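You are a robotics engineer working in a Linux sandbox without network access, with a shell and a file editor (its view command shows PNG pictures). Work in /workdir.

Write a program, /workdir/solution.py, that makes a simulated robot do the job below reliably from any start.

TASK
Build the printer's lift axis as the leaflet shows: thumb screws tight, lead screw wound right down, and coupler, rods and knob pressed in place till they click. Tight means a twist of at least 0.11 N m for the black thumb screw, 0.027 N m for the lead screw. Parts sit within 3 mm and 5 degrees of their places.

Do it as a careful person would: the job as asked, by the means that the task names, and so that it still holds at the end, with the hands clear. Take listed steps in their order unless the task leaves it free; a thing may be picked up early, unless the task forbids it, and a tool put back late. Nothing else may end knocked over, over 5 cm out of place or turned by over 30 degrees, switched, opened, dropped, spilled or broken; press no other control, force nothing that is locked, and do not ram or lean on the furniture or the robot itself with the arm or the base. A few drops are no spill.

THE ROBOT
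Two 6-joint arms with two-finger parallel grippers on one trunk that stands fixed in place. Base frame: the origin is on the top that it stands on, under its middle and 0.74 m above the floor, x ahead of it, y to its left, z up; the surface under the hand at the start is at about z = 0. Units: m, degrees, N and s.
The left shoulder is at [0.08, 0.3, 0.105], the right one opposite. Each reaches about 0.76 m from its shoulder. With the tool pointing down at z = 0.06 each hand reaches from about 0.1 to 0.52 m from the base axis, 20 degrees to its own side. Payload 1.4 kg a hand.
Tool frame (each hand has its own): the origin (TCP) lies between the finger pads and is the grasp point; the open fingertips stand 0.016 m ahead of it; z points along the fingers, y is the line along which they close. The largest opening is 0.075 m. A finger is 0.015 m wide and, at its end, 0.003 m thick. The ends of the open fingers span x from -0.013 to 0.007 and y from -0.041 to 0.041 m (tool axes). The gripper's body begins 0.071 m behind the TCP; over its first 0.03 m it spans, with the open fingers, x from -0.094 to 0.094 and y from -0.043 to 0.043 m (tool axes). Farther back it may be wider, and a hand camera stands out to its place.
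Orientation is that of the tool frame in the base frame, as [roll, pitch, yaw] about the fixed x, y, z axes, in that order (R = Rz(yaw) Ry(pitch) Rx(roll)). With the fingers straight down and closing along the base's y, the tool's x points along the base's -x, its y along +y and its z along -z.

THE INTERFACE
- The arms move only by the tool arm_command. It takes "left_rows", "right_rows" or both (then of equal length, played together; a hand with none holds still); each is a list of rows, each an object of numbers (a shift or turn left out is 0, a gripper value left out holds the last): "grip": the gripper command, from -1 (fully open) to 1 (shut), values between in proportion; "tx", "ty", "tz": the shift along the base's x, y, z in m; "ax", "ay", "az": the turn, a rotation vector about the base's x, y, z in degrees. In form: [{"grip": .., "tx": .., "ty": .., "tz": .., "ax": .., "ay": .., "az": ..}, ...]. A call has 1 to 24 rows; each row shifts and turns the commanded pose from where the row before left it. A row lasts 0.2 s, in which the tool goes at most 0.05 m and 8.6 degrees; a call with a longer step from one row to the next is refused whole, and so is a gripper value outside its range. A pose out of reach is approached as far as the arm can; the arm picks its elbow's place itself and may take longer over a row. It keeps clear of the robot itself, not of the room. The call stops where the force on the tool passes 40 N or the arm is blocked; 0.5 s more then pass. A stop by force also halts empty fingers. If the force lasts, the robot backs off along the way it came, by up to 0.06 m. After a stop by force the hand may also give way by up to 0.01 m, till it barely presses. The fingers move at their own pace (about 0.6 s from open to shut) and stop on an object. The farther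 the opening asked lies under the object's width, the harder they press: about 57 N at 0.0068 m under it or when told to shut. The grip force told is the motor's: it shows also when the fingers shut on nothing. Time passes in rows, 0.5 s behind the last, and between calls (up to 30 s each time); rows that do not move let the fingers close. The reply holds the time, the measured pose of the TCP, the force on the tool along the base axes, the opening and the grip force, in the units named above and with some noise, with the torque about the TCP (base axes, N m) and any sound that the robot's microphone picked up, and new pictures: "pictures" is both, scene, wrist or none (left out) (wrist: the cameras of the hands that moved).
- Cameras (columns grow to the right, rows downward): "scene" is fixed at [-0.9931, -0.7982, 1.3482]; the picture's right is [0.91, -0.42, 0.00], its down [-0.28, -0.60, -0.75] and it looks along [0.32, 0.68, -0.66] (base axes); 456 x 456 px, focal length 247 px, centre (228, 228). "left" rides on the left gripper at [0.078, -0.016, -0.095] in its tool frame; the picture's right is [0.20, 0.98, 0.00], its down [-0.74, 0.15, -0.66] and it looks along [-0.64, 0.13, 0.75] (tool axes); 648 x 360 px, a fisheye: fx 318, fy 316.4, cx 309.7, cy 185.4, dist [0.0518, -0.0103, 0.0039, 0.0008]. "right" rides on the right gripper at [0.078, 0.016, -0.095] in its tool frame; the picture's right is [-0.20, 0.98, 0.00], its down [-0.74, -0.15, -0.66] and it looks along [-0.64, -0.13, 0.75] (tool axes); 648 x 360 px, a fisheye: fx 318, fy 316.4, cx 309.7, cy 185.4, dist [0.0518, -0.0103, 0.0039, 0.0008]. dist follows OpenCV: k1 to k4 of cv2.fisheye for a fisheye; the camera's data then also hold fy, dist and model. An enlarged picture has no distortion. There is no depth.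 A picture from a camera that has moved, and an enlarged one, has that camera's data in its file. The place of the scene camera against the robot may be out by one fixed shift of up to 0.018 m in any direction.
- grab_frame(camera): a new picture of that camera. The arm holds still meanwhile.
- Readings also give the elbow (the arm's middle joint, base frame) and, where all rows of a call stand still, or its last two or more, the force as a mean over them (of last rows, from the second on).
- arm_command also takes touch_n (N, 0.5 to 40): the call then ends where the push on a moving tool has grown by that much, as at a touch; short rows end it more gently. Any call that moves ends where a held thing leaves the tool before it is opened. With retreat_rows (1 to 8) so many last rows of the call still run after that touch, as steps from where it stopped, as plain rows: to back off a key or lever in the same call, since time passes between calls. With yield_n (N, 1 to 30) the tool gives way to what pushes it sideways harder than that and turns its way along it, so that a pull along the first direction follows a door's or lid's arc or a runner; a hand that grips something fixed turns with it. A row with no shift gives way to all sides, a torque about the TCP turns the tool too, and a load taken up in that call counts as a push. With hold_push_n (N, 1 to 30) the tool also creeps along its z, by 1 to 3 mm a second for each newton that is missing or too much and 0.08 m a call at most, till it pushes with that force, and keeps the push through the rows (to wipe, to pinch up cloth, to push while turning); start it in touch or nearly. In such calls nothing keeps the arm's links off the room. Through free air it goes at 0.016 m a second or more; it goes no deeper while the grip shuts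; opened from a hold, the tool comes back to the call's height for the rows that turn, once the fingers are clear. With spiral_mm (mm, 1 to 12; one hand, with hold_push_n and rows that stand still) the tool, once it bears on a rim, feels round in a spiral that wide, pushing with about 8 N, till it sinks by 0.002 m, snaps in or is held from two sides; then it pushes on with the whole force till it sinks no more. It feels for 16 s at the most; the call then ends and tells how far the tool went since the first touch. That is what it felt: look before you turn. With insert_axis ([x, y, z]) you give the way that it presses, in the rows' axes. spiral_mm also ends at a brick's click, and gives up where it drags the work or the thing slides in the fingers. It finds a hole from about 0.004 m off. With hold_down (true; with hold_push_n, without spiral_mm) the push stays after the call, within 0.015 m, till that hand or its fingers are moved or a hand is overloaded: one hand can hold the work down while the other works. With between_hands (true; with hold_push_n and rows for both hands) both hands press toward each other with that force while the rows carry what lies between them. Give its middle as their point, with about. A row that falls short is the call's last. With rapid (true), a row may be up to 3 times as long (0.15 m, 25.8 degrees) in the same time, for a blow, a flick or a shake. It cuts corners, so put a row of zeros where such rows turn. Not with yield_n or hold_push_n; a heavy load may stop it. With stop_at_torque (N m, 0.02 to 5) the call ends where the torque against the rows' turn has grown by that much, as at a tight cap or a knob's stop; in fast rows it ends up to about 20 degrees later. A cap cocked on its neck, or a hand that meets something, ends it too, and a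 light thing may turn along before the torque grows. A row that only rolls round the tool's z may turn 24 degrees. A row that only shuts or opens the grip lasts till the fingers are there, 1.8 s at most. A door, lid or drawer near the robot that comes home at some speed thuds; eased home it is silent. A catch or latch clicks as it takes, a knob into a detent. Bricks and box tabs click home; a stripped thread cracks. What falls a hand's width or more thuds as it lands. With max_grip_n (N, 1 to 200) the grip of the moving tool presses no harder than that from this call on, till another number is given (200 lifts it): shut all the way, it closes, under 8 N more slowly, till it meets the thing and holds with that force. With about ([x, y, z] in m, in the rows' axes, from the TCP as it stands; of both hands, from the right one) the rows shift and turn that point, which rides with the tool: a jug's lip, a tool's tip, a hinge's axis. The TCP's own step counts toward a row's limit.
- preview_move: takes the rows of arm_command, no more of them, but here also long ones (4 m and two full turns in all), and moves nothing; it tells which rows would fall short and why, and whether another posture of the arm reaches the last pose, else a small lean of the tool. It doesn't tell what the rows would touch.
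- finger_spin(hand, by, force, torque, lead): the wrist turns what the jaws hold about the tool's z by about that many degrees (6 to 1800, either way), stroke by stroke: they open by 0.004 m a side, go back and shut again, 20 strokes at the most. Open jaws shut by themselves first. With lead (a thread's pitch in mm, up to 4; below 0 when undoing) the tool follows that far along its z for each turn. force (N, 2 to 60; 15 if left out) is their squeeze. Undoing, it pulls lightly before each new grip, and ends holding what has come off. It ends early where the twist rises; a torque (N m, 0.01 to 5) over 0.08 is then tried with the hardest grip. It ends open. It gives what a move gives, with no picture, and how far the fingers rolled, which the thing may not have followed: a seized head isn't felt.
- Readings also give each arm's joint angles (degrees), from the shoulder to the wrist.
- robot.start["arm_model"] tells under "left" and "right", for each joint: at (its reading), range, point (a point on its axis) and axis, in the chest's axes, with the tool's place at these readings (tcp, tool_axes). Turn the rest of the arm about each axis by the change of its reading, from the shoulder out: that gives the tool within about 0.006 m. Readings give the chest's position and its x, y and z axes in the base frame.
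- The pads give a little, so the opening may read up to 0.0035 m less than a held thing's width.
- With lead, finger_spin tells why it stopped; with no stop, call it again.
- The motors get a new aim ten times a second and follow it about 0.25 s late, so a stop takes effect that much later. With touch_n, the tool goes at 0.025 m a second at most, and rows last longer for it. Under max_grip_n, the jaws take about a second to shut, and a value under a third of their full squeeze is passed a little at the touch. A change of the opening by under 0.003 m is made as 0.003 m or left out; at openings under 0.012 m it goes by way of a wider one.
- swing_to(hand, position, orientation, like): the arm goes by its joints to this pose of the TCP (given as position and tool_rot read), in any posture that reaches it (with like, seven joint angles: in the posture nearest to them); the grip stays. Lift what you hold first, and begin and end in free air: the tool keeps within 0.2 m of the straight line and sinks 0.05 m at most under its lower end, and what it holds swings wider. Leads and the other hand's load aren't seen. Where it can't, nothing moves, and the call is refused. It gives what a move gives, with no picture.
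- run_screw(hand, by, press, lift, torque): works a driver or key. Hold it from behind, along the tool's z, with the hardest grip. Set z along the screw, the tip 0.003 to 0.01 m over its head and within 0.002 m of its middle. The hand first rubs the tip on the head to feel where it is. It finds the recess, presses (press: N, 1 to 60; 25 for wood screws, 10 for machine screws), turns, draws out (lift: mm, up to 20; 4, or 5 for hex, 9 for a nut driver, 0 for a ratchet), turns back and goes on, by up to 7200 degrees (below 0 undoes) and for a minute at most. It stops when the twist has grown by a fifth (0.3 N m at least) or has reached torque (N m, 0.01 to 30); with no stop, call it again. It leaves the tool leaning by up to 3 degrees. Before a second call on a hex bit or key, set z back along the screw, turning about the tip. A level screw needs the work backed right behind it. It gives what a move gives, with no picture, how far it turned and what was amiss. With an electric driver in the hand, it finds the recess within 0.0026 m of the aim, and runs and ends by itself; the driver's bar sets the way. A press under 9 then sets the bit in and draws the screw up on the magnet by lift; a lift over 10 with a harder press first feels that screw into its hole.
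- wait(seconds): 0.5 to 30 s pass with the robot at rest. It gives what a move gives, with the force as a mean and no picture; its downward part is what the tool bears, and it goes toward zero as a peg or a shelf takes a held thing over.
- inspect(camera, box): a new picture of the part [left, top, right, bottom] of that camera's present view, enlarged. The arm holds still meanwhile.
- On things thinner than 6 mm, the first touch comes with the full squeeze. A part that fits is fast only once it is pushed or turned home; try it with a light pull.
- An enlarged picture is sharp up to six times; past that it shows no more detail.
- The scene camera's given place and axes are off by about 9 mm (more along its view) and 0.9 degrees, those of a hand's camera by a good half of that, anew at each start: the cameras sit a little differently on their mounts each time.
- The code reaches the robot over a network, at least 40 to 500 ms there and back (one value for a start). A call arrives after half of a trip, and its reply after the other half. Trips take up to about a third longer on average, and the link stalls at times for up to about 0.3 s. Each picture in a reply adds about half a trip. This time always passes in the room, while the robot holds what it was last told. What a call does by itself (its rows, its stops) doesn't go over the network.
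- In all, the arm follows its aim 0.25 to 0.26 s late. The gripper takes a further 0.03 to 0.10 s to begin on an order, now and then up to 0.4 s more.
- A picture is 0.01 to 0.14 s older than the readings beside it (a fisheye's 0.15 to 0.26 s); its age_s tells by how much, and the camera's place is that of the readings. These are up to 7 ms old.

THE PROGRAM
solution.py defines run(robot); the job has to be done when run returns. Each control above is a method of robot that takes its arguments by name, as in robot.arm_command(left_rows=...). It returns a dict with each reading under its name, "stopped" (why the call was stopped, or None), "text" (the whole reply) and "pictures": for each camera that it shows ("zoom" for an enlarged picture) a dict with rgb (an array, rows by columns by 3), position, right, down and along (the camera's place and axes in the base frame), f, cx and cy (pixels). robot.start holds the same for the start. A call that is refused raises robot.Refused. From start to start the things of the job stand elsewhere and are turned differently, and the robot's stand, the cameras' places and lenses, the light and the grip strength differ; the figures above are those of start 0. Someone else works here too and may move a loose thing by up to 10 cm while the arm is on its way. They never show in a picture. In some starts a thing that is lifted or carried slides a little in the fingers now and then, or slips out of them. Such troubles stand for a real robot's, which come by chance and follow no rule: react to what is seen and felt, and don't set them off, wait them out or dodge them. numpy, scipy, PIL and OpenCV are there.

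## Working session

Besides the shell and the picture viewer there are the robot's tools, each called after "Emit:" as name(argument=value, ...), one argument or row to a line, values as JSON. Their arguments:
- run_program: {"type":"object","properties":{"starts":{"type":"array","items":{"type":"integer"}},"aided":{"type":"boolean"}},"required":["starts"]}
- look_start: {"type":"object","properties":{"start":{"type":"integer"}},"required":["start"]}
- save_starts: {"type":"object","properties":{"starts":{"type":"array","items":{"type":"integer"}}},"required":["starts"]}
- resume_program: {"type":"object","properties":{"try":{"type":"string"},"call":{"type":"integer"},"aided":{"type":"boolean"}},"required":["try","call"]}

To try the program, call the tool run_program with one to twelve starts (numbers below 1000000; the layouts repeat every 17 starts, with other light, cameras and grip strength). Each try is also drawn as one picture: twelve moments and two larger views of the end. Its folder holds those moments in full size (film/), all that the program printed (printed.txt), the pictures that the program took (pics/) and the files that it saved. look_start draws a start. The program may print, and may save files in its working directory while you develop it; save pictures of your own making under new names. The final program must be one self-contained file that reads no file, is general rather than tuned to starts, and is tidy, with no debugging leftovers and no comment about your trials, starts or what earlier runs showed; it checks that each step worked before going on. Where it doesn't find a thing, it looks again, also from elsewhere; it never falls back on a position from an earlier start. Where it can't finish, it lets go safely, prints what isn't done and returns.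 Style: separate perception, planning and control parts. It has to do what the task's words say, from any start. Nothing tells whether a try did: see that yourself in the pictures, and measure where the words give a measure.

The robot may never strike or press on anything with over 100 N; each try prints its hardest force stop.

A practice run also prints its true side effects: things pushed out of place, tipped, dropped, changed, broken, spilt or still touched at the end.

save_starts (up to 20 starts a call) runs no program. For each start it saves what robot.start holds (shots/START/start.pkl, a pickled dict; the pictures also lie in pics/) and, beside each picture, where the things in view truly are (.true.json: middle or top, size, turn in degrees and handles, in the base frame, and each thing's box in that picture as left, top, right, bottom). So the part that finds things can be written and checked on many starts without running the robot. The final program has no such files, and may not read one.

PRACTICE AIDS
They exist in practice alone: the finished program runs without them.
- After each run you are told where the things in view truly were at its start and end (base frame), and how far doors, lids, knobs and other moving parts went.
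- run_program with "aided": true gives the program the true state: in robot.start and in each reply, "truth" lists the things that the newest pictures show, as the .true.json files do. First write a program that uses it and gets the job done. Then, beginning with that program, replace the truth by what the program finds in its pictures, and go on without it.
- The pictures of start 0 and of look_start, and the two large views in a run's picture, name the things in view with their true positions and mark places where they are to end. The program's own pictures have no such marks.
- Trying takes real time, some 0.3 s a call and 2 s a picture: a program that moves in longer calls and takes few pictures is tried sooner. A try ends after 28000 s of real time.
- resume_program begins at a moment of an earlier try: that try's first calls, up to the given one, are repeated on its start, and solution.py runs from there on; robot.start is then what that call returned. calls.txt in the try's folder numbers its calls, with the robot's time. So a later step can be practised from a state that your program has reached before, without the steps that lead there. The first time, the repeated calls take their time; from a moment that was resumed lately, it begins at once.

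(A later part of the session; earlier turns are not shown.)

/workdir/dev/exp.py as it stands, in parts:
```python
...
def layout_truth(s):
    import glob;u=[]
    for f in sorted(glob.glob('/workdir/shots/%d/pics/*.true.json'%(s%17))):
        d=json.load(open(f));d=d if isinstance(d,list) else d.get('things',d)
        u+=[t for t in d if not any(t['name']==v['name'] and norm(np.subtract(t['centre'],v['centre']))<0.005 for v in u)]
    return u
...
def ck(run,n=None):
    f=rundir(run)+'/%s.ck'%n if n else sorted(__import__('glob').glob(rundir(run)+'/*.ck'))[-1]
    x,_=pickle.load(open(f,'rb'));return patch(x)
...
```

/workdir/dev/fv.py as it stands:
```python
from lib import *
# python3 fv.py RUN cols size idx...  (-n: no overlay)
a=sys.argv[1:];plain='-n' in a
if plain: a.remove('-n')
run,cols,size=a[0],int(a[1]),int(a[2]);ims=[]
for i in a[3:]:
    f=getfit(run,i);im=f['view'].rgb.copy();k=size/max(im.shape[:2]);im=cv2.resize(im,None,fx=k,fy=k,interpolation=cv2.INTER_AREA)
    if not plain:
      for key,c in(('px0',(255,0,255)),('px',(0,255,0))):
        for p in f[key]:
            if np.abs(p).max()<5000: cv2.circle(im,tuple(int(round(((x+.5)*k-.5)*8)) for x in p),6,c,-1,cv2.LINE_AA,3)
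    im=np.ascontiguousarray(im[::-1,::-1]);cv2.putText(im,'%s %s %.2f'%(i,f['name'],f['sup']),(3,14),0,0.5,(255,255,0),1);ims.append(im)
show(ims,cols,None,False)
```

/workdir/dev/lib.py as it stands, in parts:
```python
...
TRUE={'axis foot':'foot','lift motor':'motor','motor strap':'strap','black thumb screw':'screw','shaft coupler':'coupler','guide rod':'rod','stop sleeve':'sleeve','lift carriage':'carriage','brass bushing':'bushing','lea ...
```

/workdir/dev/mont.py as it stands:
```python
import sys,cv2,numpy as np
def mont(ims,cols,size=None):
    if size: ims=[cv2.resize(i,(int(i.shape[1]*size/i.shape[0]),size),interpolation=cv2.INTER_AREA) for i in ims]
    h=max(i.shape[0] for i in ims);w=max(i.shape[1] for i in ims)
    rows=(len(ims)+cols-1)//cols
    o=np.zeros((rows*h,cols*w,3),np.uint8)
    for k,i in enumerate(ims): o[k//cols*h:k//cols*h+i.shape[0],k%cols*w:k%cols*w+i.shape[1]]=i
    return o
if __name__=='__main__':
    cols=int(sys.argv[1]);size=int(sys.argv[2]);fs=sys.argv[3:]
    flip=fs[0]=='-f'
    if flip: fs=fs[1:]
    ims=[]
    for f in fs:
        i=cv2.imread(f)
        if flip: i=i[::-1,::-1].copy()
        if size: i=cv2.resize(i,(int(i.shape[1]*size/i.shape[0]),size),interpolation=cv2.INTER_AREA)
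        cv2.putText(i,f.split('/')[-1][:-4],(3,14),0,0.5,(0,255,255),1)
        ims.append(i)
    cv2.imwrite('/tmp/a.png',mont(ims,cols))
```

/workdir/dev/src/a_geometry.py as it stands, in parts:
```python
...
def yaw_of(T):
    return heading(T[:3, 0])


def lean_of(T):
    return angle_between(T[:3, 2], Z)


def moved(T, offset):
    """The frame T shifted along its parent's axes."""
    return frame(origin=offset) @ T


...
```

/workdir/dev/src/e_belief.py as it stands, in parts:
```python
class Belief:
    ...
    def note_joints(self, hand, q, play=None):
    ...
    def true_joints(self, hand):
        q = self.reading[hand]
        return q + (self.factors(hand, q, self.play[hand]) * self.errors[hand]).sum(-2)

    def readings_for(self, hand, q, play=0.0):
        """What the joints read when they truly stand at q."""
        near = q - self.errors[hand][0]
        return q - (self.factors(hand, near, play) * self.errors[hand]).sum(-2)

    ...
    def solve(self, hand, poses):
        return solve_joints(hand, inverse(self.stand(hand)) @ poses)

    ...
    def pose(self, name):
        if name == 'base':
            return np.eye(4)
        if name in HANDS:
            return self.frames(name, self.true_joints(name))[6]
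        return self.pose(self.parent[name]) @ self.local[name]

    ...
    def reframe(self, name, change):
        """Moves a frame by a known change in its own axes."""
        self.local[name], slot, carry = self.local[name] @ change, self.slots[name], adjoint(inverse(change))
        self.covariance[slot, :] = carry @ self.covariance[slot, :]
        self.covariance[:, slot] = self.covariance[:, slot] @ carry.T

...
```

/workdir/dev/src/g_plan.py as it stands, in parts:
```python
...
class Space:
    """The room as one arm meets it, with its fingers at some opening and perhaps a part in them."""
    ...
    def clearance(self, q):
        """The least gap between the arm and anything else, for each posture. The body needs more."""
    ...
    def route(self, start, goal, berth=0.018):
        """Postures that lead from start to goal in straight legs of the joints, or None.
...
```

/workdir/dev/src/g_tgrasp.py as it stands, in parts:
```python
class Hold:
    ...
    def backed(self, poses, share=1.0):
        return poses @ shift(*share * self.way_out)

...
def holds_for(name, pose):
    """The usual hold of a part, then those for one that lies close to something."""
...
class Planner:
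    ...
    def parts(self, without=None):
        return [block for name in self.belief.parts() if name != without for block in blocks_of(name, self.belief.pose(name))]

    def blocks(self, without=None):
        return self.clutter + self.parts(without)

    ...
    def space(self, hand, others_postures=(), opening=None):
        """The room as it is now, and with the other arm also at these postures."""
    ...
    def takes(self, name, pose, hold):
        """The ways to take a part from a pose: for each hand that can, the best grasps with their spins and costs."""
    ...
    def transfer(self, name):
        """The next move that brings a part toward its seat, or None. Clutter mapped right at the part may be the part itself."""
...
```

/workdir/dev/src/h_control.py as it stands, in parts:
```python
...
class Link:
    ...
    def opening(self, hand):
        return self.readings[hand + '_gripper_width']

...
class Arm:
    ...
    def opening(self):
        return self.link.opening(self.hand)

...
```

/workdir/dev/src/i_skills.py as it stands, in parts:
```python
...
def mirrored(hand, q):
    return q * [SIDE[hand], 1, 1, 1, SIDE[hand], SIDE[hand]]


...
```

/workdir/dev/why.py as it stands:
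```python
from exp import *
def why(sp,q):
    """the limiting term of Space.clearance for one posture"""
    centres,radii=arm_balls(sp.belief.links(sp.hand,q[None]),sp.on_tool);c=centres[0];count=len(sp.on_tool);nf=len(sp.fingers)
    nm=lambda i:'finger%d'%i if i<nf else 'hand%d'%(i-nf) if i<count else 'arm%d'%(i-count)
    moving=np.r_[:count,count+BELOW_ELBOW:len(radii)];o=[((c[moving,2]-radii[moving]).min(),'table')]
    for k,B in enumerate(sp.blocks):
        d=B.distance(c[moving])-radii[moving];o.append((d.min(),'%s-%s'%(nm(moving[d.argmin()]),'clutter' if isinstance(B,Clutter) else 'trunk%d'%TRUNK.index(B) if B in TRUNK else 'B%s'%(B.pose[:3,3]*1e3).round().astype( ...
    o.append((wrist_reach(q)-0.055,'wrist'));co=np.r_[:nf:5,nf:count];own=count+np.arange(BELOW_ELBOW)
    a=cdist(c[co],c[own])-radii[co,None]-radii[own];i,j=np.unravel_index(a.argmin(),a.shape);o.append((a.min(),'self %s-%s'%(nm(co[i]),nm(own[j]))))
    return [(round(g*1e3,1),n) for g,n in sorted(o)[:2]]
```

```bash
cd /workdir/dev; W=200 ./lg 043_start8; python3 - <<'E'
from exp import *
print([ (t['name'],t['centre'],t['yaw'],t['size']) for t in layout_truth(8) if t['name'] not in TRUE])
E
```

```text
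[223 340] gripped name=screw 1 w=0.0034 miss=[ 0.4 -0.2  0.6]
[224 340] TRUTH [([0.505, -0.085, 0.009], -43, 90), ([0.569, -0.188, 0.011], -26, 85)]
[226 341] TRUTH [([0.505, -0.085, 0.008], -43, 90), ([0.567, -0.188, 0.023], -26, 85)]
[228 343] TRUTH [([0.505, -0.085, 0.008], -43, 90), ([0.519, -0.19, 0.104], -26, 85)]
[230 352] TRUTH [([0.505, -0.085, 0.008], -43, 90), ([0.519, -0.189, 0.104], -26, 85)]
[232 361] TRUTH [([0.505, -0.085, 0.008], -43, 90), ([0.519, -0.189, 0.105], -26, 85)]
[234 369] TRUTH [([0.505, -0.085, 0.008], -43, 90), ([0.519, -0.189, 0.106], -26, 85)]
[236 378] TRUTH [([0.505, -0.085, 0.008], -43, 90), ([0.52, -0.189, 0.107], -26, 85)]
[238 387] TRUTH [([0.505, -0.085, 0.008], -43, 90), ([0.52, -0.188, 0.107], -26, 85)]
[240 395] TRUTH [([0.505, -0.085, 0.008], -43, 90), ([0.52, -0.188, 0.108], -26, 85)]
[242 404] TRUTH [([0.505, -0.085, 0.008], -43, 90), ([0.52, -0.188, 0.108], -26, 85)]
[244 413] TRUTH [([0.505, -0.085, 0.008], -43, 90), ([0.52, -0.188, 0.108], -26, 85)]
[246 421] TRUTH [([0.505, -0.085, 0.008], -43, 90), ([0.52, -0.188, 0.109], -26, 85)]
[248 430] TRUTH [([0.505, -0.085, 0.008], -43, 90), ([0.52, -0.188, 0.109], -26, 85)]
[250 439] TRUTH [([0.505, -0.085, 0.008], -43, 90), ([0.52, -0.188, 0.109], -26, 85)]
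[252 447] TRUTH [([0.505, -0.085, 0.008], -43, 90), ([0.52, -0.188, 0.11], -25, 85)]
[254 456] TRUTH [([0.505, -0.085, 0.008], -43, 90), ([0.52, -0.188, 0.11], -25, 85)]
[('filament drive wheel', [0.38, 0.472, 0.009], 90.0, [0.02, 0.02, 0.017])]
```

View /workdir/runs/043_start8/film.png

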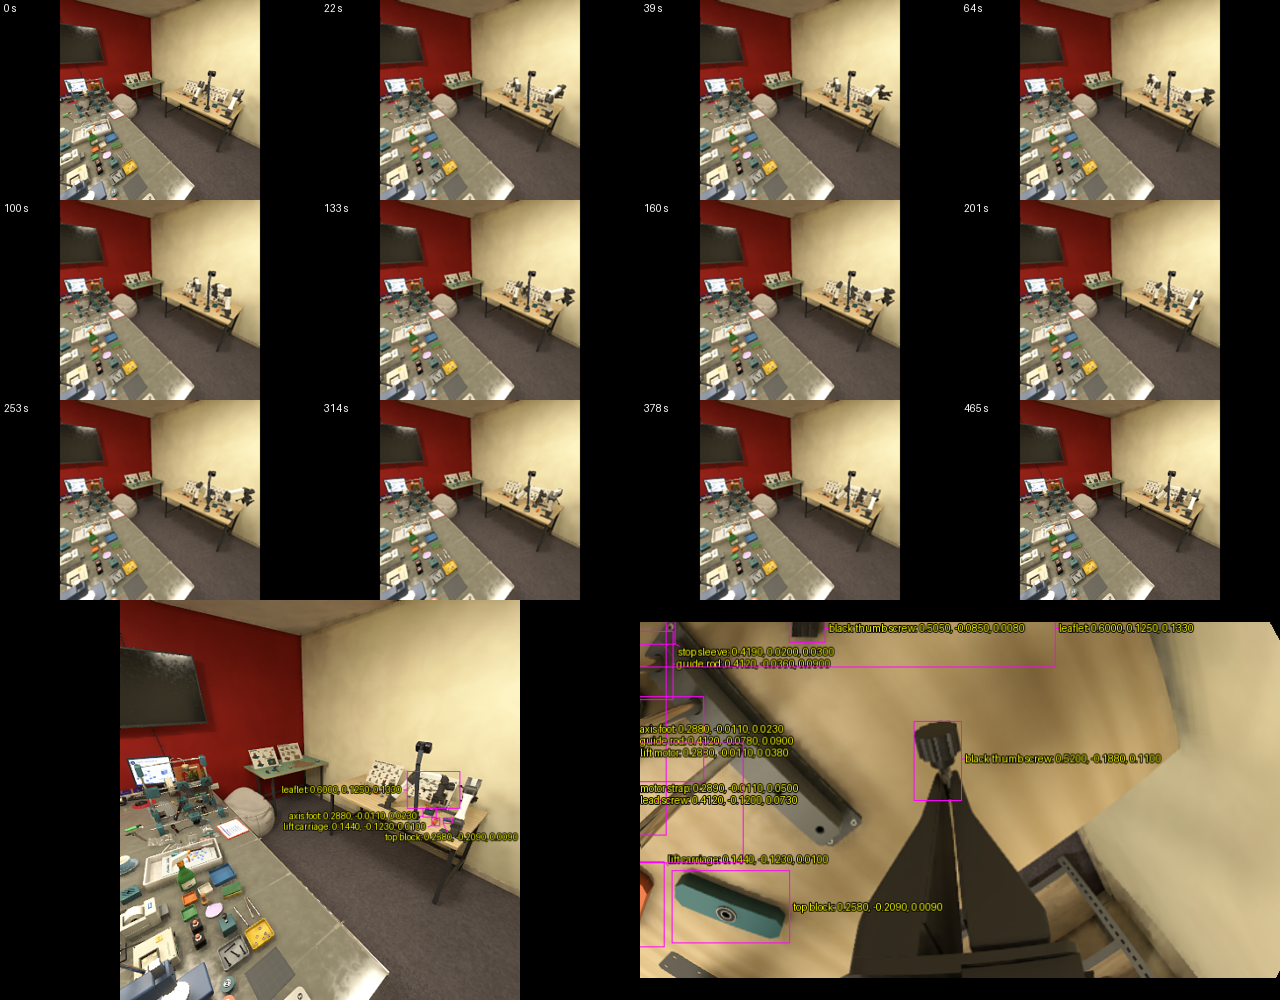

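```bash
cd /workdir/dev; cut -c1-160 ../runs/043_start8/log.txt | head -8; ls ../runs/043_start8/pics | head -20; python3 fv.py 043_start8 2 500 0 1; grep -n "^\[2[12][0-9] \|^\[230" ../runs/042_start8/log.txt | cut -c1-200
```

```text
[219 335] fit#0 right screw 1 sup 0.91 n 140 surprise 1.2  [ 0.5  0.3 -2.1 -0.5 -0.5 -0.1]
[221 337] fit#1 right screw 1 sup 0.88 n 131 surprise 0.6  [ 0.1 -0.4 -0.  -0.6 -0.2  0. ]
[223 340] gripped name=screw 1 w=0.0034 miss=[ 0.4 -0.2  0.6]
[224 340] TRUTH [([0.505, -0.085, 0.009], -43, 90), ([0.569, -0.188, 0.011], -26, 85)]
[226 341] TRUTH [([0.505, -0.085, 0.008], -43, 90), ([0.567, -0.188, 0.023], -26, 85)]
[228 343] TRUTH [([0.505, -0.085, 0.008], -43, 90), ([0.519, -0.19, 0.104], -26, 85)]
[230 352] TRUTH [([0.505, -0.085, 0.008], -43, 90), ([0.519, -0.189, 0.104], -26, 85)]
[232 361] TRUTH [([0.505, -0.085, 0.008], -43, 90), ([0.519, -0.189, 0.105], -26, 85)]
250_zoom.json
250_zoom.png
255_zoom.json
255_zoom.png
257_zoom.json
257_zoom.png
260_right.json
260_right.png
262_right.json
262_right.png
264_right.json
264_right.png
267_right.json
267_right.png
269_right.json
269_right.png
271_right.json
271_right.png
274_right.json
274_right.png
104:[211 320] lowered name=strap height=-0.0413 floor=0.0 F=[-0.2 -0.4  3.1]
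105:[214 323] fit#62 left strap sup 0.97 n 208 surprise 1.7  [ 1.1  0.6  0.9  0.3  0.5 -0.1]
106:[215 323] fit#63 right strap sup 0.72 n 236 surprise 1.5  [ 0.2 -0.2 -0.6  0.2 -0.5 -0.1]
107:[215 323] check name=strap seen=True off=[-1.0795 -0.2997  0.2718] angle=0.5252
108:[215 323] STEP fit the screw 1 cpu 40 rss 503 foot [0.288, -0.011] -166 | motor [0, 0, 0]/0 | strap [1, 0, 0]/0
109:[215 323] move name=screw 1 hand=right cost=10.5787 tilt=104.2499 pinch=[0.0034 0.0003 0.0041] relay=[0.445, -0.273, 0.008]
110:[219 336] fit#64 right screw 1 sup 0.91 n 140 surprise 1.2  [ 0.6  0.1 -2.  -0.6 -0.6 -0.1]
111:[221 337] fit#65 right screw 1 sup 0.91 n 132 surprise 0.5  [-0.1  0.2 -0.1 -0.4 -0.2  0. ]
112:[230 347] gripped name=screw 1 w=0.0034 miss=[-0.1 -0.4 -0.1]
```

View /tmp/a.png

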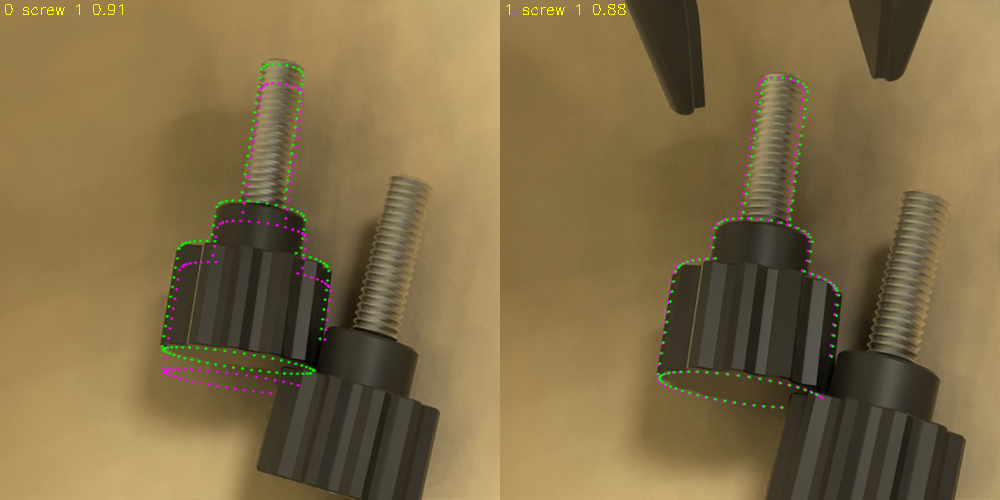

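```bash
cd /workdir/dev; cat > t1.py <<'E'
from why import *
x=ck('042_start6','1010');b=x.belief;p=x.planner
m=p.transfer('bushing 2');print(m.hand,m.cost,b.pose('bushing 2')[:3,3])
for h in HANDS: print(h,b.true_joints(h).round(),b.pose(h)[:3,3],x.link.opening(h),why(p.space(h),b.true_joints(h)),p.space(h).clearance(b.true_joints(h)))
b.reframe('bushing 2',m.spin);pl=b.pose('bushing 2')@m.grasp
q=b.solve('right',np.array([m.hold.backed(pl),pl]));print(q.round())
sp=p.space('right');print(sp.clearance(q),why(sp,q[0]))
for share in(1,.55,.25): print(share,sp.route(b.true_joints('right'),q[0],0.018*share))
print(b.shyness)
for n in b.parts(): print(n,b.parent[n],b.pose(n)[:3,3])
E
python3 t1.py; grep -n "^\[101[0-4]" ../runs/042_start6/log.txt | cut -c1-200; sed -n 1008,1016p ../runs/042_start6/calls.txt
```

```text
right 2.4959830259513027 [0.3387 0.1694 0.    ]
left [-75.   8.  87.  66.  -0.  -5.] [ 0.1542 -0.0327  0.1671] 0.0288 [(np.float64(9.1), 'finger12-B[161, -54, 172]'), (np.float64(9.2), 'finger20-B[161, -54, 177]')] [0.0091]
right [125. -40. 122.  81.  29. -26.] [ 0.066  -0.1509  0.1888] 0.0749 [(np.float64(43.6), 'self hand30-arm5'), (np.float64(43.8), 'finger63-trunk0')] [0.03]
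[[58. 45. 56. 53. -2. -2.]
 [58. 52. 54. 49. -2. -1.]]
[-0.0719 -0.0509] [(np.float64(43.3), 'finger4-B[339, 169, 20]'), (np.float64(51.8), 'finger4-B[339, 169, 8]')]
1 None
0.55 None
0.25 None
0.0
foot base [ 0.1848 -0.0883 -0.0001]
stand base [ 0.4115 -0.2198  0.0002]
carriage foot [ 0.1837 -0.0877  0.0885]
strap foot [ 0.1846 -0.088   0.0462]
motor foot [ 0.1848 -0.088   0.0085]
knob base [0.4163 0.2211 0.    ]
coupler foot [ 0.1843 -0.0888  0.0567]
bushing 1 foot [ 0.1613 -0.0545  0.0889]
bushing 2 base [0.3387 0.1694 0.    ]
sleeve 1 foot [ 0.1605 -0.0538  0.0284]
sleeve 2 foot [ 0.2084 -0.1223  0.028 ]
top block base [ 0.3329 -0.0763 -0.0001]
rod 1 foot [ 0.1609 -0.054   0.0083]
rod 2 foot [ 0.2077 -0.1234  0.008 ]
lead screw stand [ 0.4115 -0.2196  0.0046]
screw 1 foot [ 0.1594 -0.106   0.0365]
screw 2 foot [ 0.2102 -0.0706  0.0357]
384:[1010 1556] fit#203 right bushing 1 sup 0.46 n 124 surprise 2.1  [ 0.8  0.1 -0.7 -0.7 -0.9  0. ]
385:[1010 1556] check name=bushing 1 seen=True off=[-1.0621 -0.3138  0.0614] angle=1.0509
386:[1010 1556] STEP fit the bushing 2 cpu 82 rss 793 foot [0.185, -0.091] -54 | carriage [0, 0, 0]/0 | bushing 1 [1, 0, 0]/0
387:[1010 1556] move name=bushing 2 hand=right cost=2.496 tilt=26.0 pinch=[0.     0.     0.0205] relay=False
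388:[1012 1562] MISHAP NoWay the right arm finds no free way ['fit', 'fetch', 'take', 'grasp', 'approach', 'travel']
389:[1014 1575] move name=bushing 2 hand=right cost=2.496 tilt=26.0 pinch=[0.     0.     0.0205] relay=False
390:[1014 1575] MISHAP NoWay the right arm finds no free way ['fit', 'fetch', 'take', 'grasp', 'approach', 'travel']
1008 1556.0 s arm_command
1009 1556.0 s inspect
1010 1556.2 s inspect
1011 1557.6 s arm_command
1012 1561.8 s arm_command
1013 1574.5 s swing_to
1014 1575.3 s swing_to
1015 1588.6 s swing_to
1016 1589.3 s swing_to
```

```bash
cd /workdir/dev; cat > t1.py <<'E'
from why import *
x=ck('042_start6','1010');b=x.belief;p=x.planner
m=p.transfer('bushing 2')
b.note_joints('left',b.readings_for('left',PARKED))
b.reframe('bushing 2',m.spin);pl=b.pose('bushing 2')@m.grasp
q=b.solve('right',np.array([m.hold.backed(pl),pl]));print(q.round())
sp=p.space('right');print(sp.clearance(q),why(sp,q[0]))
s=b.true_joints('right')
for share in(1,.55,.25):
    t=time.time();print(share,sp.route(s,q[0],0.018*share),time.time()-t)
for a in np.linspace(0,1,11):
    qq=s+a*(q[0]-s);print(qq.round(),sp.clearance(qq),why(sp,qq))
P=mirrored('right',PARKED)
print('to park',sp.route(s,P));print('from park',sp.route(P,q[0]))
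for a in np.linspace(0,1,11):
    qq=P+a*(q[0]-P);print(qq.round(),sp.clearance(qq),why(sp,qq))
E
python3 t1.py
```

```text
[[58. 45. 56. 53. -2. -2.]
 [58. 52. 54. 49. -2. -1.]]
[0.03   0.0115] [(np.float64(43.3), 'finger4-B[339, 169, 20]'), (np.float64(51.8), 'finger4-B[339, 169, 8]')]
1 None 2.155517101287842
0.55 None 2.0428080558776855
0.25 None 2.103247880935669
[125. -40. 122.  81.  29. -26.] [0.03] [(np.float64(43.6), 'self hand30-arm5'), (np.float64(43.8), 'finger63-trunk0')]
[118. -31. 115.  78.  26. -24.] [0.0094] [(np.float64(9.4), 'finger63-trunk0'), (np.float64(54.3), 'self hand30-arm5')]
[111. -23. 109.  75.  23. -21.] [-0.0217] [(np.float64(-21.7), 'finger63-trunk0'), (np.float64(67.9), 'self hand30-arm5')]
[105. -14. 102.  72.  20. -19.] [-0.0462] [(np.float64(-46.2), 'hand0-trunk0'), (np.float64(70.0), 'finger4-B[161, -54, 177]')]
[ 98.  -6.  96.  70.  17. -16.] [-0.0747] [(np.float64(-74.7), 'arm12-trunk0'), (np.float64(73.6), 'finger4-B[161, -54, 177]')]
[ 91.   3.  89.  67.  13. -14.] [-0.0416] [(np.float64(-41.6), 'hand25-trunk0'), (np.float64(88.0), 'finger26-B[161, -54, 177]')]
[ 85.  11.  83.  64.  10. -11.] [-0.0011] [(np.float64(-1.1), 'arm11-trunk0'), (np.float64(63.4), 'hand30-B[161, -54, 177]')]
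[78. 20. 76. 61.  7. -9.] [0.0295] [(np.float64(29.5), 'arm10-trunk0'), (np.float64(41.1), 'hand30-B[161, -54, 177]')]
[71. 28. 69. 58.  4. -6.] [0.03] [(np.float64(45.0), 'hand30-B[161, -54, 177]'), (np.float64(45.1), 'hand30-B[161, -54, 172]')]
[65. 37. 63. 56.  1. -4.] [0.03] [(np.float64(73.3), 'hand30-B[184, -88, 96]'), (np.float64(74.4), 'finger2-B[339, 169, 20]')]
[58. 45. 56. 53. -2. -2.] [0.03] [(np.float64(43.3), 'finger4-B[339, 169, 20]'), (np.float64(51.8), 'finger4-B[339, 169, 8]')]
to park [[-42. -26. 100.  78.  -0.  -0.]]
from park [[34.2429 22.8494 70.0567 65.2426  3.7154  2.5719]
 [57.8728 45.2275 56.2771 52.8182 -1.7941 -1.5003]]
[-42. -26. 100.  78.  -0.  -0.] [0.03] [(np.float64(64.5), 'self hand30-arm5'), (np.float64(103.0), 'wrist')]
[-32. -19.  96.  75.  -0.  -0.] [0.03] [(np.float64(79.9), 'self hand30-arm5'), (np.float64(138.8), 'wrist')]
[-22. -12.  91.  73.  -0.  -0.] [0.03] [(np.float64(95.7), 'self hand30-arm5'), (np.float64(175.4), 'wrist')]
[-12.  -5.  87.  70.  -1.  -0.] [0.03] [(np.float64(111.9), 'self hand30-arm5'), (np.float64(132.7), 'finger5-B[409, -220, 72]')]
[-2.  2. 83. 68. -1. -1.] [0.03] [(np.float64(80.8), 'finger5-B[409, -220, 72]'), (np.float64(128.4), 'self hand30-arm5')]
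[ 8. 10. 78. 65. -1. -1.] [0.03] [(np.float64(53.5), 'finger5-B[409, -220, 72]'), (np.float64(144.8), 'self hand30-arm6')]
[18. 17. 74. 63. -1. -1.] [0.03] [(np.float64(55.2), 'finger4-B[409, -220, 72]'), (np.float64(101.1), 'finger65-clutter')]
[28. 24. 69. 60. -1. -1.] [0.03] [(np.float64(49.5), 'finger64-clutter'), (np.float64(96.5), 'hand30-B[208, -123, 176]')]
[38. 31. 65. 58. -1. -1.] [0.0153] [(np.float64(15.3), 'finger63-clutter'), (np.float64(93.8), 'hand30-B[208, -123, 176]')]
[48. 38. 61. 55. -2. -1.] [0.03] [(np.float64(45.9), 'finger63-clutter'), (np.float64(85.2), 'finger5-B[339, 169, 20]')]
[58. 45. 56. 53. -2. -2.] [0.03] [(np.float64(43.3), 'finger4-B[339, 169, 20]'), (np.float64(51.8), 'finger4-B[339, 169, 8]')]
```

```bash
cd /workdir/dev; cat > t1.py <<'E'
from why import *
import lib
x=ck('042_start16','0117');b=x.belief;p=x.planner
pose=b.pose('motor');print(pose[:3,3],yaw_of(pose),b.errors['left'][0],b.local['left stand'][:3,3])
G=lib.guard_gap
lib.guard_gap=lambda h,q,balls:np.full(len(q),1.0)
for hold in holds_for('motor',pose):
  for hand,hold,grasps,spins,costs in p.takes('motor',pose,hold):
    print(hand,hold.spare,len(grasps))
    for g,s,c in list(zip(grasps,spins,costs))[:10]:
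        T=pose@s@g;sp=Space(b,hand,p.blocks(),hold.width+hold.spare)
        P=np.array([hold.backed(T,k) for k in(0,.33,1)]+[moved(T,0.02*Z)]);q=b.solve(hand,P)
        print('%.1f tilt %d'%(c,180-lean_of(T)),q[0].round(),(G(hand,q-b.errors[hand][0],sp.on_tool)*1e3).round(1),why(sp,q[0]))
E
python3 t1.py; W=200 ./lg 042_start16 "STEP turn" | head -20;  W=250 ./lg 036_start16 "STEP fit the motor" | head -12
```

```text
[ 0.149   0.3464 -0.0001] 101.90721272327455 [-0.2314 -0.2417  0.242   5.4593  0.5328 -1.1452] [ 0.0844  0.3047 -0.0029]
left 0.013000000000000001 10
0.7 tilt 19 [ 72. -18. 146.  70.   9. -29.] [-18.1 -13.5  -6.4 -11.1] [(np.float64(6.2), 'finger3-B[149, 346, 19]'), (np.float64(6.5), 'finger13-B[149, 346, 34]')]
0.9 tilt 25 [ 75. -11. 144.  70.  11. -25.] [-21.2 -16.1  -9.3 -14.3] [(np.float64(6.2), 'finger1-B[149, 346, 19]'), (np.float64(6.5), 'finger17-B[149, 346, 34]')]
1.0 tilt 19 [ 72. -18. 145.  70.   9. -29.] [-17.1 -12.2  -6.2 -10.7] [(np.float64(6.2), 'finger5-B[149, 346, 34]'), (np.float64(6.2), 'finger3-B[149, 346, 19]')]
1.2 tilt 25 [ 75. -11. 144.  71.  11. -25.] [-20.3 -15.   -8.5 -12.9] [(np.float64(6.1), 'finger5-B[149, 346, 34]'), (np.float64(6.2), 'finger1-B[149, 346, 19]')]
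1.3 tilt 31 [ 77.  -4. 143.  71.  12. -22.] [-22.6 -17.6 -11.7 -17.3] [(np.float64(6.2), 'finger1-B[149, 346, 19]'), (np.float64(6.4), 'finger5-B[149, 346, 34]')]
1.5 tilt 31 [ 77.  -4. 142.  71.  12. -22.] [-22.6 -17.6 -10.7 -16. ] [(np.float64(6.1), 'finger5-B[149, 346, 34]'), (np.float64(6.2), 'finger3-B[149, 346, 19]')]
1.7 tilt 37 [ 78.   3. 141.  71.  14. -19.] [-23.7 -18.9 -13.3 -18.2] [(np.float64(6.2), 'finger3-B[149, 346, 19]'), (np.float64(6.2), 'finger5-B[149, 346, 34]')]
1.9 tilt 37 [ 78.   3. 141.  72.  14. -19.] [-23.7 -18.9 -13.2 -18.1] [(np.float64(6.1), 'finger5-B[149, 346, 34]'), (np.float64(6.2), 'finger1-B[149, 346, 19]')]
2.2 tilt 43 [ 80.  10. 139.  72.  15. -17.] [-27.4 -22.1 -15.4 -21.2] [(np.float64(6.1), 'finger5-B[149, 346, 34]'), (np.float64(6.2), 'finger1-B[149, 346, 19]')]
2.4 tilt 43 [ 80.  10. 139.  73.  15. -17.] [-25.3 -20.  -14.5 -19.1] [(np.float64(6.1), 'finger5-B[149, 346, 34]'), (np.float64(6.2), 'finger1-B[149, 346, 19]')]
left 0.006 10
1.0 tilt 19 [ 72. -18. 146.  70.   9. -29.] [-16.1 -11.5  -4.2  -9.2] [(np.float64(2.7), 'finger1-B[149, 346, 19]'), (np.float64(3.0), 'finger13-B[149, 346, 34]')]
1.2 tilt 25 [ 75. -11. 144.  70.  11. -25.] [-17.8 -14.4  -6.4 -12.3] [(np.float64(2.7), 'finger5-B[149, 346, 19]'), (np.float64(3.0), 'finger17-B[149, 346, 34]')]
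1.2 tilt 19 [ 72. -18. 145.  70.   9. -29.] [-15.6 -10.7  -3.9  -8.6] [(np.float64(2.7), 'finger5-B[149, 346, 34]'), (np.float64(2.7), 'finger1-B[149, 346, 19]')]
1.5 tilt 25 [ 75. -11. 144.  71.  11. -25.] [-17.8 -12.6  -6.4 -10.8] [(np.float64(2.6), 'finger5-B[149, 346, 34]'), (np.float64(2.7), 'finger5-B[149, 346, 19]')]
1.6 tilt 31 [ 77.  -4. 143.  71.  12. -22.] [-19.5 -15.9  -8.3 -13.8] [(np.float64(2.7), 'finger1-B[149, 346, 19]'), (np.float64(3.0), 'finger17-B[149, 346, 34]')]
1.8 tilt 31 [ 77.  -4. 142.  71.  12. -22.] [-19.2 -15.9  -8.2 -13.8] [(np.float64(2.6), 'finger5-B[149, 346, 34]'), (np.float64(2.7), 'finger3-B[149, 346, 19]')]
2.0 tilt 37 [ 78.   3. 141.  71.  14. -19.] [-22.1 -17.2 -10.2 -15.1] [(np.float64(2.7), 'finger1-B[149, 346, 19]'), (np.float64(2.8), 'finger5-B[149, 346, 34]')]
2.3 tilt 37 [ 78.   3. 141.  72.  14. -19.] [-20.3 -15.7  -9.8 -14.7] [(np.float64(2.6), 'finger5-B[149, 346, 34]'), (np.float64(2.7), 'finger1-B[149, 346, 19]')]
2.5 tilt 43 [ 80.  10. 139.  72.  15. -17.] [-26.9 -21.7 -14.1 -20.7] [(np.float64(2.7), 'finger5-B[149, 346, 34]'), (np.float64(2.7), 'finger3-B[149, 346, 19]')]
2.8 tilt 43 [ 80.  10. 139.  73.  15. -17.] [-24.8 -19.6 -13.2 -18.6] [(np.float64(2.6), 'finger5-B[149, 346, 34]'), (np.float64(2.7), 'finger3-B[149, 346, 19]')]
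[117 192] STEP turn the foot into reach cpu 27 rss 494 foot [0.219, 0.089] -162 | 
[117 192] site site=False move=False
[117 192] STEP fit the motor cpu 27 rss 494 foot [0.219, 0.089] -162 | 
[117 192] MISHAP Missing the motor is not where it was ['fit', 'fetch']
[122 204] MISHAP Missing the motor is not where it was ['fit', 'fetch']
[126 208] MISHAP Missing the motor is not where it was ['fit', 'fetch']
[131 215] MISHAP Missing the motor is not where it was ['fit', 'fetch']
[135 218] MISHAP Missing the motor is not where it was ['fit', 'fetch']
[139 224] MISHAP Missing the motor is not where it was ['fit', 'fetch']
[143 228] MISHAP Missing the motor is not where it was ['fit', 'fetch']
[147 232] MISHAP Missing the motor is not where it was ['fit', 'fetch']
[151 236] MISHAP Missing the motor is not where it was ['fit', 'fetch']
[155 240] MISHAP Missing the motor is not where it was ['fit', 'fetch']
[159 243] MISHAP Missing the motor is not where it was ['fit', 'fetch']
[163 247] MISHAP Missing the motor is not where it was ['fit', 'fetch']
[167 252] MISHAP Missing the motor is not where it was ['fit', 'fetch']
[171 255] MISHAP Missing the motor is not where it was ['fit', 'fetch']
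[176 261] END foot [0.219, 0.089] -162 | 
[117 194] STEP fit the motor cpu 24 rss 497 foot [0.219, 0.089] -162 | 
[117 194] move name=motor hand=left cost=4.5342 tilt=38.0 pinch=[0.   0.   0.03] relay=[0.19, 0.345, 0.0]
[118 194]   reply arm_command {} None ["left hand out of reach, approached as far as the arm can: row 12 (row 12: the arm would meet the robot's body; short by 0.011 m and 5.0 degrees)"]
[119 202] MISHAP Setback the left arm stopped: a pose was out of reach ['fit', 'fetch', 'take', 'grasp', 'approach', 'travel', 'follow']
[121 203] move name=motor hand=left cost=4.8731 tilt=38.0 pinch=[0.   0.   0.03] relay=[0.19, 0.345, 0.0]
[122 203]   reply arm_command {} None ["left hand out of reach, approached as far as the arm can: row 1 (row 1: the arm would meet the robot's body; short by 0.005 m and 2.0 degrees)"]
[123 207] MISHAP Setback the left arm stopped: a pose was out of reach ['fit', 'fetch', 'take', 'grasp', 'approach', 'travel', 'follow']
[125 208] move name=motor hand=left cost=5.216 tilt=38.0 pinch=[0.   0.   0.03] relay=[0.19, 0.345, 0.0]
[126 208]   reply arm_command {} None ["left hand out of reach, approached as far as the arm can: row 1 (row 1: the arm would meet the robot's body; short by 0.005 m and 2.0 degrees)"]
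[127 212] MISHAP Setback the left arm stopped: a pose was out of reach ['fit', 'fetch', 'take', 'grasp', 'approach', 'travel', 'follow']
[129 213] move name=motor hand=left cost=5.4148 tilt=44.0 pinch=[0.   0.   0.03] relay=[0.19, 0.345, 0.0]
[130 213]   reply arm_command {} None ["left hand out of reach, approached as far as the arm can: row 1 (row 1: the arm would meet the robot's body; short by 0.006 m and 3.0 degrees)"]
```

```bash
cd /workdir/runs; grep -B2 "check name=bushing" */log.txt | grep "fit#" | cut -c1-120; cd ../dev; python3 fv.py 042_start7 4 450 326 327 $(grep -B2 "check name=bushing 1" ../runs/042_start7/log.txt | grep -o "fit#[0-9]*" | cut -c5-); cp /tmp/a.png /tmp/b.png; sed -n 95,264p src/d_edges.py
```

```text
036_start3/log.txt-[1151 1796] fit#255 right bushing 1 sup 0.49 n 121 surprise 1.2  [-0.1 -0.5 -0.2  0.5  1.  -0. ]
036_start3/log.txt-[1152 1796] fit#256 left bushing 1 sup 0.51 n 124 surprise 1.0  [-0.3  0.   0.6  0.4 -0.3  0. ]
036_start3/log.txt-[1187 1836] fit#264 right bushing 2 sup 0.56 n 121 surprise 0.9  [ 0.1 -0.2 -0.   0.3  0.9  0. ]
036_start3/log.txt-[1188 1836] fit#265 left bushing 2 sup 0.50 n 124 surprise 1.0  [-0.2  0.2 -0.   0.5 -0.2 -0. ]
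042_start6/log.txt-[1009 1556] fit#202 left bushing 1 sup 0.55 n 122 surprise 1.4  [ 0.2  0.6  0.7 -0.3  1.2  0. ]
042_start6/log.txt-[1010 1556] fit#203 right bushing 1 sup 0.46 n 124 surprise 2.1  [ 0.8  0.1 -0.7 -0.7 -0.9  0. ]
042_start7/log.txt-[2405 3320] fit#317 right bushing 1 sup 0.54 n 122 surprise 1.3  [-0.1 -0.6 -0.2  0.5  1.  -0. ]
042_start7/log.txt-[2406 3320] fit#318 left bushing 1 sup 0.55 n 124 surprise 2.3  [-0.4  0.4  0.6  0.1 -1.2 -0. ]
042_start7/log.txt-[2437 3375] fit#325 right bushing 2 sup 0.55 n 122 surprise 1.2  [ 0.4  0.4 -0.1  0.3  1.   0. ]
042_start7/log.txt-[2438 3375] fit#326 left bushing 2 sup 0.37 n 124 surprise 1.0 BAD [-0.3  0.5  0.3  0.2  0.1 -0. ]
    material = np.full(len(rays), '', dtype='U8')
    for solids, T in bodies:
        eye, local = inverse(T)[:3, 3], rays @ T[:3, :3]
        for solid in solids:
            t, face = solid.cast(eye, local)
            near = t < depth
            if near.any():
                depth[near], material[near] = t[near], solid.colour
                normal[near] = solid.normals[face[near]] @ T[:3, :3].T
                if solid.holes:
                    flat = np.flatnonzero(near & (face >= len(solid.normals) - 2))
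                    material[flat[solid.in_hole(eye + t[flat, None] * local[flat], face[flat])]] = 'hole'
    return depth, material, normal


def visible_outline(solids, T, spacing, others=(), screens=()):
    """The edges of a part at T. Others are known bodies; nothing in front of screens counts."""
    eye = inverse(T)[:3, 3]
    points, tangents = [], []
    for solid in solids:
        p, t = solid.edges(eye, spacing)
        distance = np.linalg.norm(p - eye, axis=1)
        seen = np.ones(len(p), bool)
        for other in solids:
            if other is not solid:
                seen &= other.cast(eye, unit(p - eye))[0] > distance - 0.9 * MM
        points.append(p[seen])
        tangents.append(t[seen])
    points, tangents = np.vstack(points), np.vstack(tangents)
    P = apply(T, points)
    distance = np.linalg.norm(P, axis=1)
    across = unit(np.cross(P, tangents @ T[:3, :3].T)) * 0.7 * MM
    seen = np.ones(len(P), bool)
    for side in (-1, 1):
        rays = unit(P + side * across)
        seen &= trace(others, rays)[0] > distance - 3 * MM
        seen &= trace(screens, unit(P + 2 * side * across))[0] > distance + 4 * MM
    d0, before, n0 = trace([(solids, T), *others], unit(P - across))
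    d1, after, n1 = trace([(solids, T), *others], unit(P + across))
    drop = np.minimum(d1, 9) - np.minimum(d0, 9)
    crease = before == after
    seen &= ~(crease & (((n0 * n1).sum(1) > 0.8) | (before == '') | (before == 'hole')))
    weight = np.where(crease, 0.35, np.where((before == 'hole') | (after == 'hole'), 0.5, 1.0))
    return Outline(points, tangents, before, after, np.sign(drop) * (np.abs(drop) > 0.004), weight).select(seen)


def edge_scores(view, outline, pixels, normals, reach):
    """For each sample, how much each place along its normal looks like its edge."""
    pitch = max(1.0, reach / 24)
    offsets = np.arange(-int(reach / pitch) - 3, int(reach / pitch) + 4) * pitch
    lines = pixels[:, None] + offsets[:, None] * normals[:, None]
    along = normals[:, None, ::-1] * [-2.0, 2.0]
    rgb = (view.sample(lines) + view.sample(lines + along) + view.sample(lines - along)) / 3
    log = np.log(rgb + 25)
    slope = np.sqrt(((log[:, 4:-2] - log[:, 2:-4]) ** 2).mean(-1))
    tones = view.tones(rgb)
    before, after = tones[:, :-6], tones[:, 6:]
    gate = np.ones(slope.shape, np.float32)
    for own, other, inner, outer in ((outline.before, outline.after, before, after),
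                                     (outline.after, outline.before, after, before)):
        for colour in set(own) - {'', 'hole'}:
            rows = own == colour
            gate[rows] *= 0.04 + 0.96 * likeness(colour, inner[rows], at_rim=True)
            rows = rows & (other != colour) & (other != 'hole')
            contrast = inner[rows] - outer[rows]
            if colour in VIVID:
                gate[rows] *= 1 - 0.9 * likeness(colour, outer[rows])
            elif colour in ('dark', 'slate'):
                plain = ~np.isin(other[rows], (*VIVID, 'dark'))[:, None]
                gate[rows] *= np.where(plain, 0.03 + 0.97 * step(-0.1 - contrast[..., 2], 0.1), 1)
            elif colour in ('white', 'alloy'):
                bare = (other[rows] == '')[:, None]
                gate[rows] *= np.where(bare, 0.25 + 0.75 * step(contrast[..., 1] - 0.03, 0.04), 1)
    peak = np.zeros(slope.shape, bool)
    peak[:, 1:-1] = (slope[:, 1:-1] >= slope[:, :-2]) & (slope[:, 1:-1] > slope[:, 2:])
    bend = np.ones_like(slope)
    bend[:, 1:-1] = np.maximum(2 * slope[:, 1:-1] - slope[:, :-2] - slope[:, 2:], 1e-6)
    places = np.tile(offsets[3:-3], (len(slope), 1))
    places[:, 1:-1] += pitch * np.clip((slope[:, 2:] - slope[:, :-2]) / (2 * bend[:, 1:-1]), -0.5, 0.5)
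    score = peak * gate * slope ** 2 / (slope ** 2 + 0.06 ** 2) * np.minimum(1, 0.5 + 2 * slope)
    return places, score * view.holds(lines[:, 3:-3], 1), pitch


def edge_motion(view, outline, T):
    """Pixels and normals of the samples, and how a twist of the part and a swelling of its outline move them along these."""
    P = apply(T, outline.points)
    pixels = view.project(P)
    gradient = np.stack([(view.project(P + 1e-5 * e) - pixels) / 1e-5 for e in np.eye(3)], -1)
    across = unit(np.cross(P, outline.tangents @ T[:3, :3].T))
    direction = np.einsum('nij,nj->ni', gradient, outline.tangents @ T[:3, :3].T)
    normals = unit(direction[:, ::-1] * [-1, 1])
    normals *= np.sign(np.einsum('ni,nij,nj->n', normals, gradient, across))[:, None]
    g = np.einsum('ni,nij->nj', normals, gradient) @ T[:3, :3]
    usable = view.holds(pixels) & (P[:, 2] > 0.02) & (np.linalg.norm(direction, axis=1) * P[:, 2] > 0.15 * view.focal[0])
    return pixels, normals, np.c_[g, np.cross(outline.points, g), outline.outside * np.linalg.norm(g, axis=1)], usable


class Fit:
    """A part's pose in the camera, the information on its twist, and the share of edges found."""

    def __init__(self, pose, information, support, samples):
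        self.pose, self.information, self.support, self.samples = pose, information, support, samples

    def merit(self):
        return self.support * self.samples / (self.samples + 15)


def fit_edges(view, outline_at, guess, covariance, roughness=0.2 * MM):
    """Moves a model from its guessed pose until its edges lie on those of the picture."""
    T, rng, covariance = guess, np.random.default_rng(0), np.pad(covariance, (0, 1))
    covariance[6, 6] = (0.6 * roughness) ** 2
    prior = np.linalg.inv(covariance)
    failed = Fit(guess, np.zeros((6, 6)), 0.0, 0)
    reach = None
    for _ in range(6):
        outline = outline_at(T)
        pixels, normals, J, usable = edge_motion(view, outline, T)
        if usable.sum() < 12:
            return failed
        outline, pixels, normals, J = outline.select(usable), pixels[usable], normals[usable], J[usable]
        scale = view.focal[0] / norm(apply(T, outline.points.mean(0)))
        fine = max(0.6, roughness * scale)
        first = reach is None
        if first:
            reach = float(np.clip(2.5 * np.sqrt(((J @ covariance) * J).sum(1)).mean(), 5 * fine, 150))
        last = not first and reach <= 5 * fine
        places, score, pitch = edge_scores(view, outline, pixels, normals, reach)
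        offset = np.r_[to_twist(inverse(guess) @ T), 0.0]
        blur = max(fine, reach / 10)
        starts = [np.zeros(7)]
        if first:
            starts += best_twists(places, score, pitch, outline.weight, J, covariance, blur, rng)
        results = [settle(places, score, outline.weight, J, prior, offset, d,
                          (2 * blur, blur, blur, max(fine, blur / 2)), fine) for d in starts]
        d, _, information, support = max(results, key=lambda r: r[1])
        T = T @ from_twist(d)
        if last:
            break
        reach = max(5 * fine, reach / 3)
    information -= np.outer(information[6], information[6]) / (information[6, 6] + prior[6, 6])
    return Fit(T, information[:6, :6], support, len(J))


def best_twists(places, score, pitch, weight, J, covariance, blur, rng):
    """The most promising of many random twists."""
    width = 2 * int(1.2 * blur / pitch) + 1
    field = cv2.blur(cv2.dilate(score.astype(np.float32), np.ones((1, width))), (width, 1))
    field[:, [0, -1]] = 0
    rows = np.arange(len(J))[::max(1, len(J) // 150)]
    draws = rng.standard_normal((3000, 7))
    twists = draws @ np.linalg.cholesky(covariance).T
    columns = np.clip(np.rint(twists @ J[rows].T / pitch).astype(int) + score.shape[1] // 2, 0, score.shape[1] - 1)
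    merit = field[rows, columns] @ weight[rows] / weight[rows].sum() - 0.002 * (draws ** 2).sum(1)
    return list(twists[np.argsort(-merit)[:8]])


def settle(places, score, weight, J, prior, offset, d, widths, fine):
    """Alternates between choosing an edge for each sample and solving for the twist."""
    rows = np.arange(len(J))
    share = min(1.0, 14 / weight.sum())
    for width in (*widths, widths[-1]):
        pull = score * np.exp(-0.5 * ((places - (J @ d)[:, None]) / width) ** 2)
        best = pull.argmax(1)
        strength = pull[rows, best]
        w = weight * strength / (strength + 0.15) * share / (0.6 * fine) ** 2
        information = J.T @ (J * w[:, None])
        d = np.linalg.solve(information + prior, J.T @ (w * places[rows, best]) - prior @ offset)
    merit = strength @ weight / weight.sum() - 0.002 * (d + offset) @ prior @ (d + offset)
    hit = (score * (np.abs(places - (J @ d)[:, None]) < 2 * fine)).max(1) > 0.12
    return d, merit, information, float(hit @ weight / weight.sum())
```

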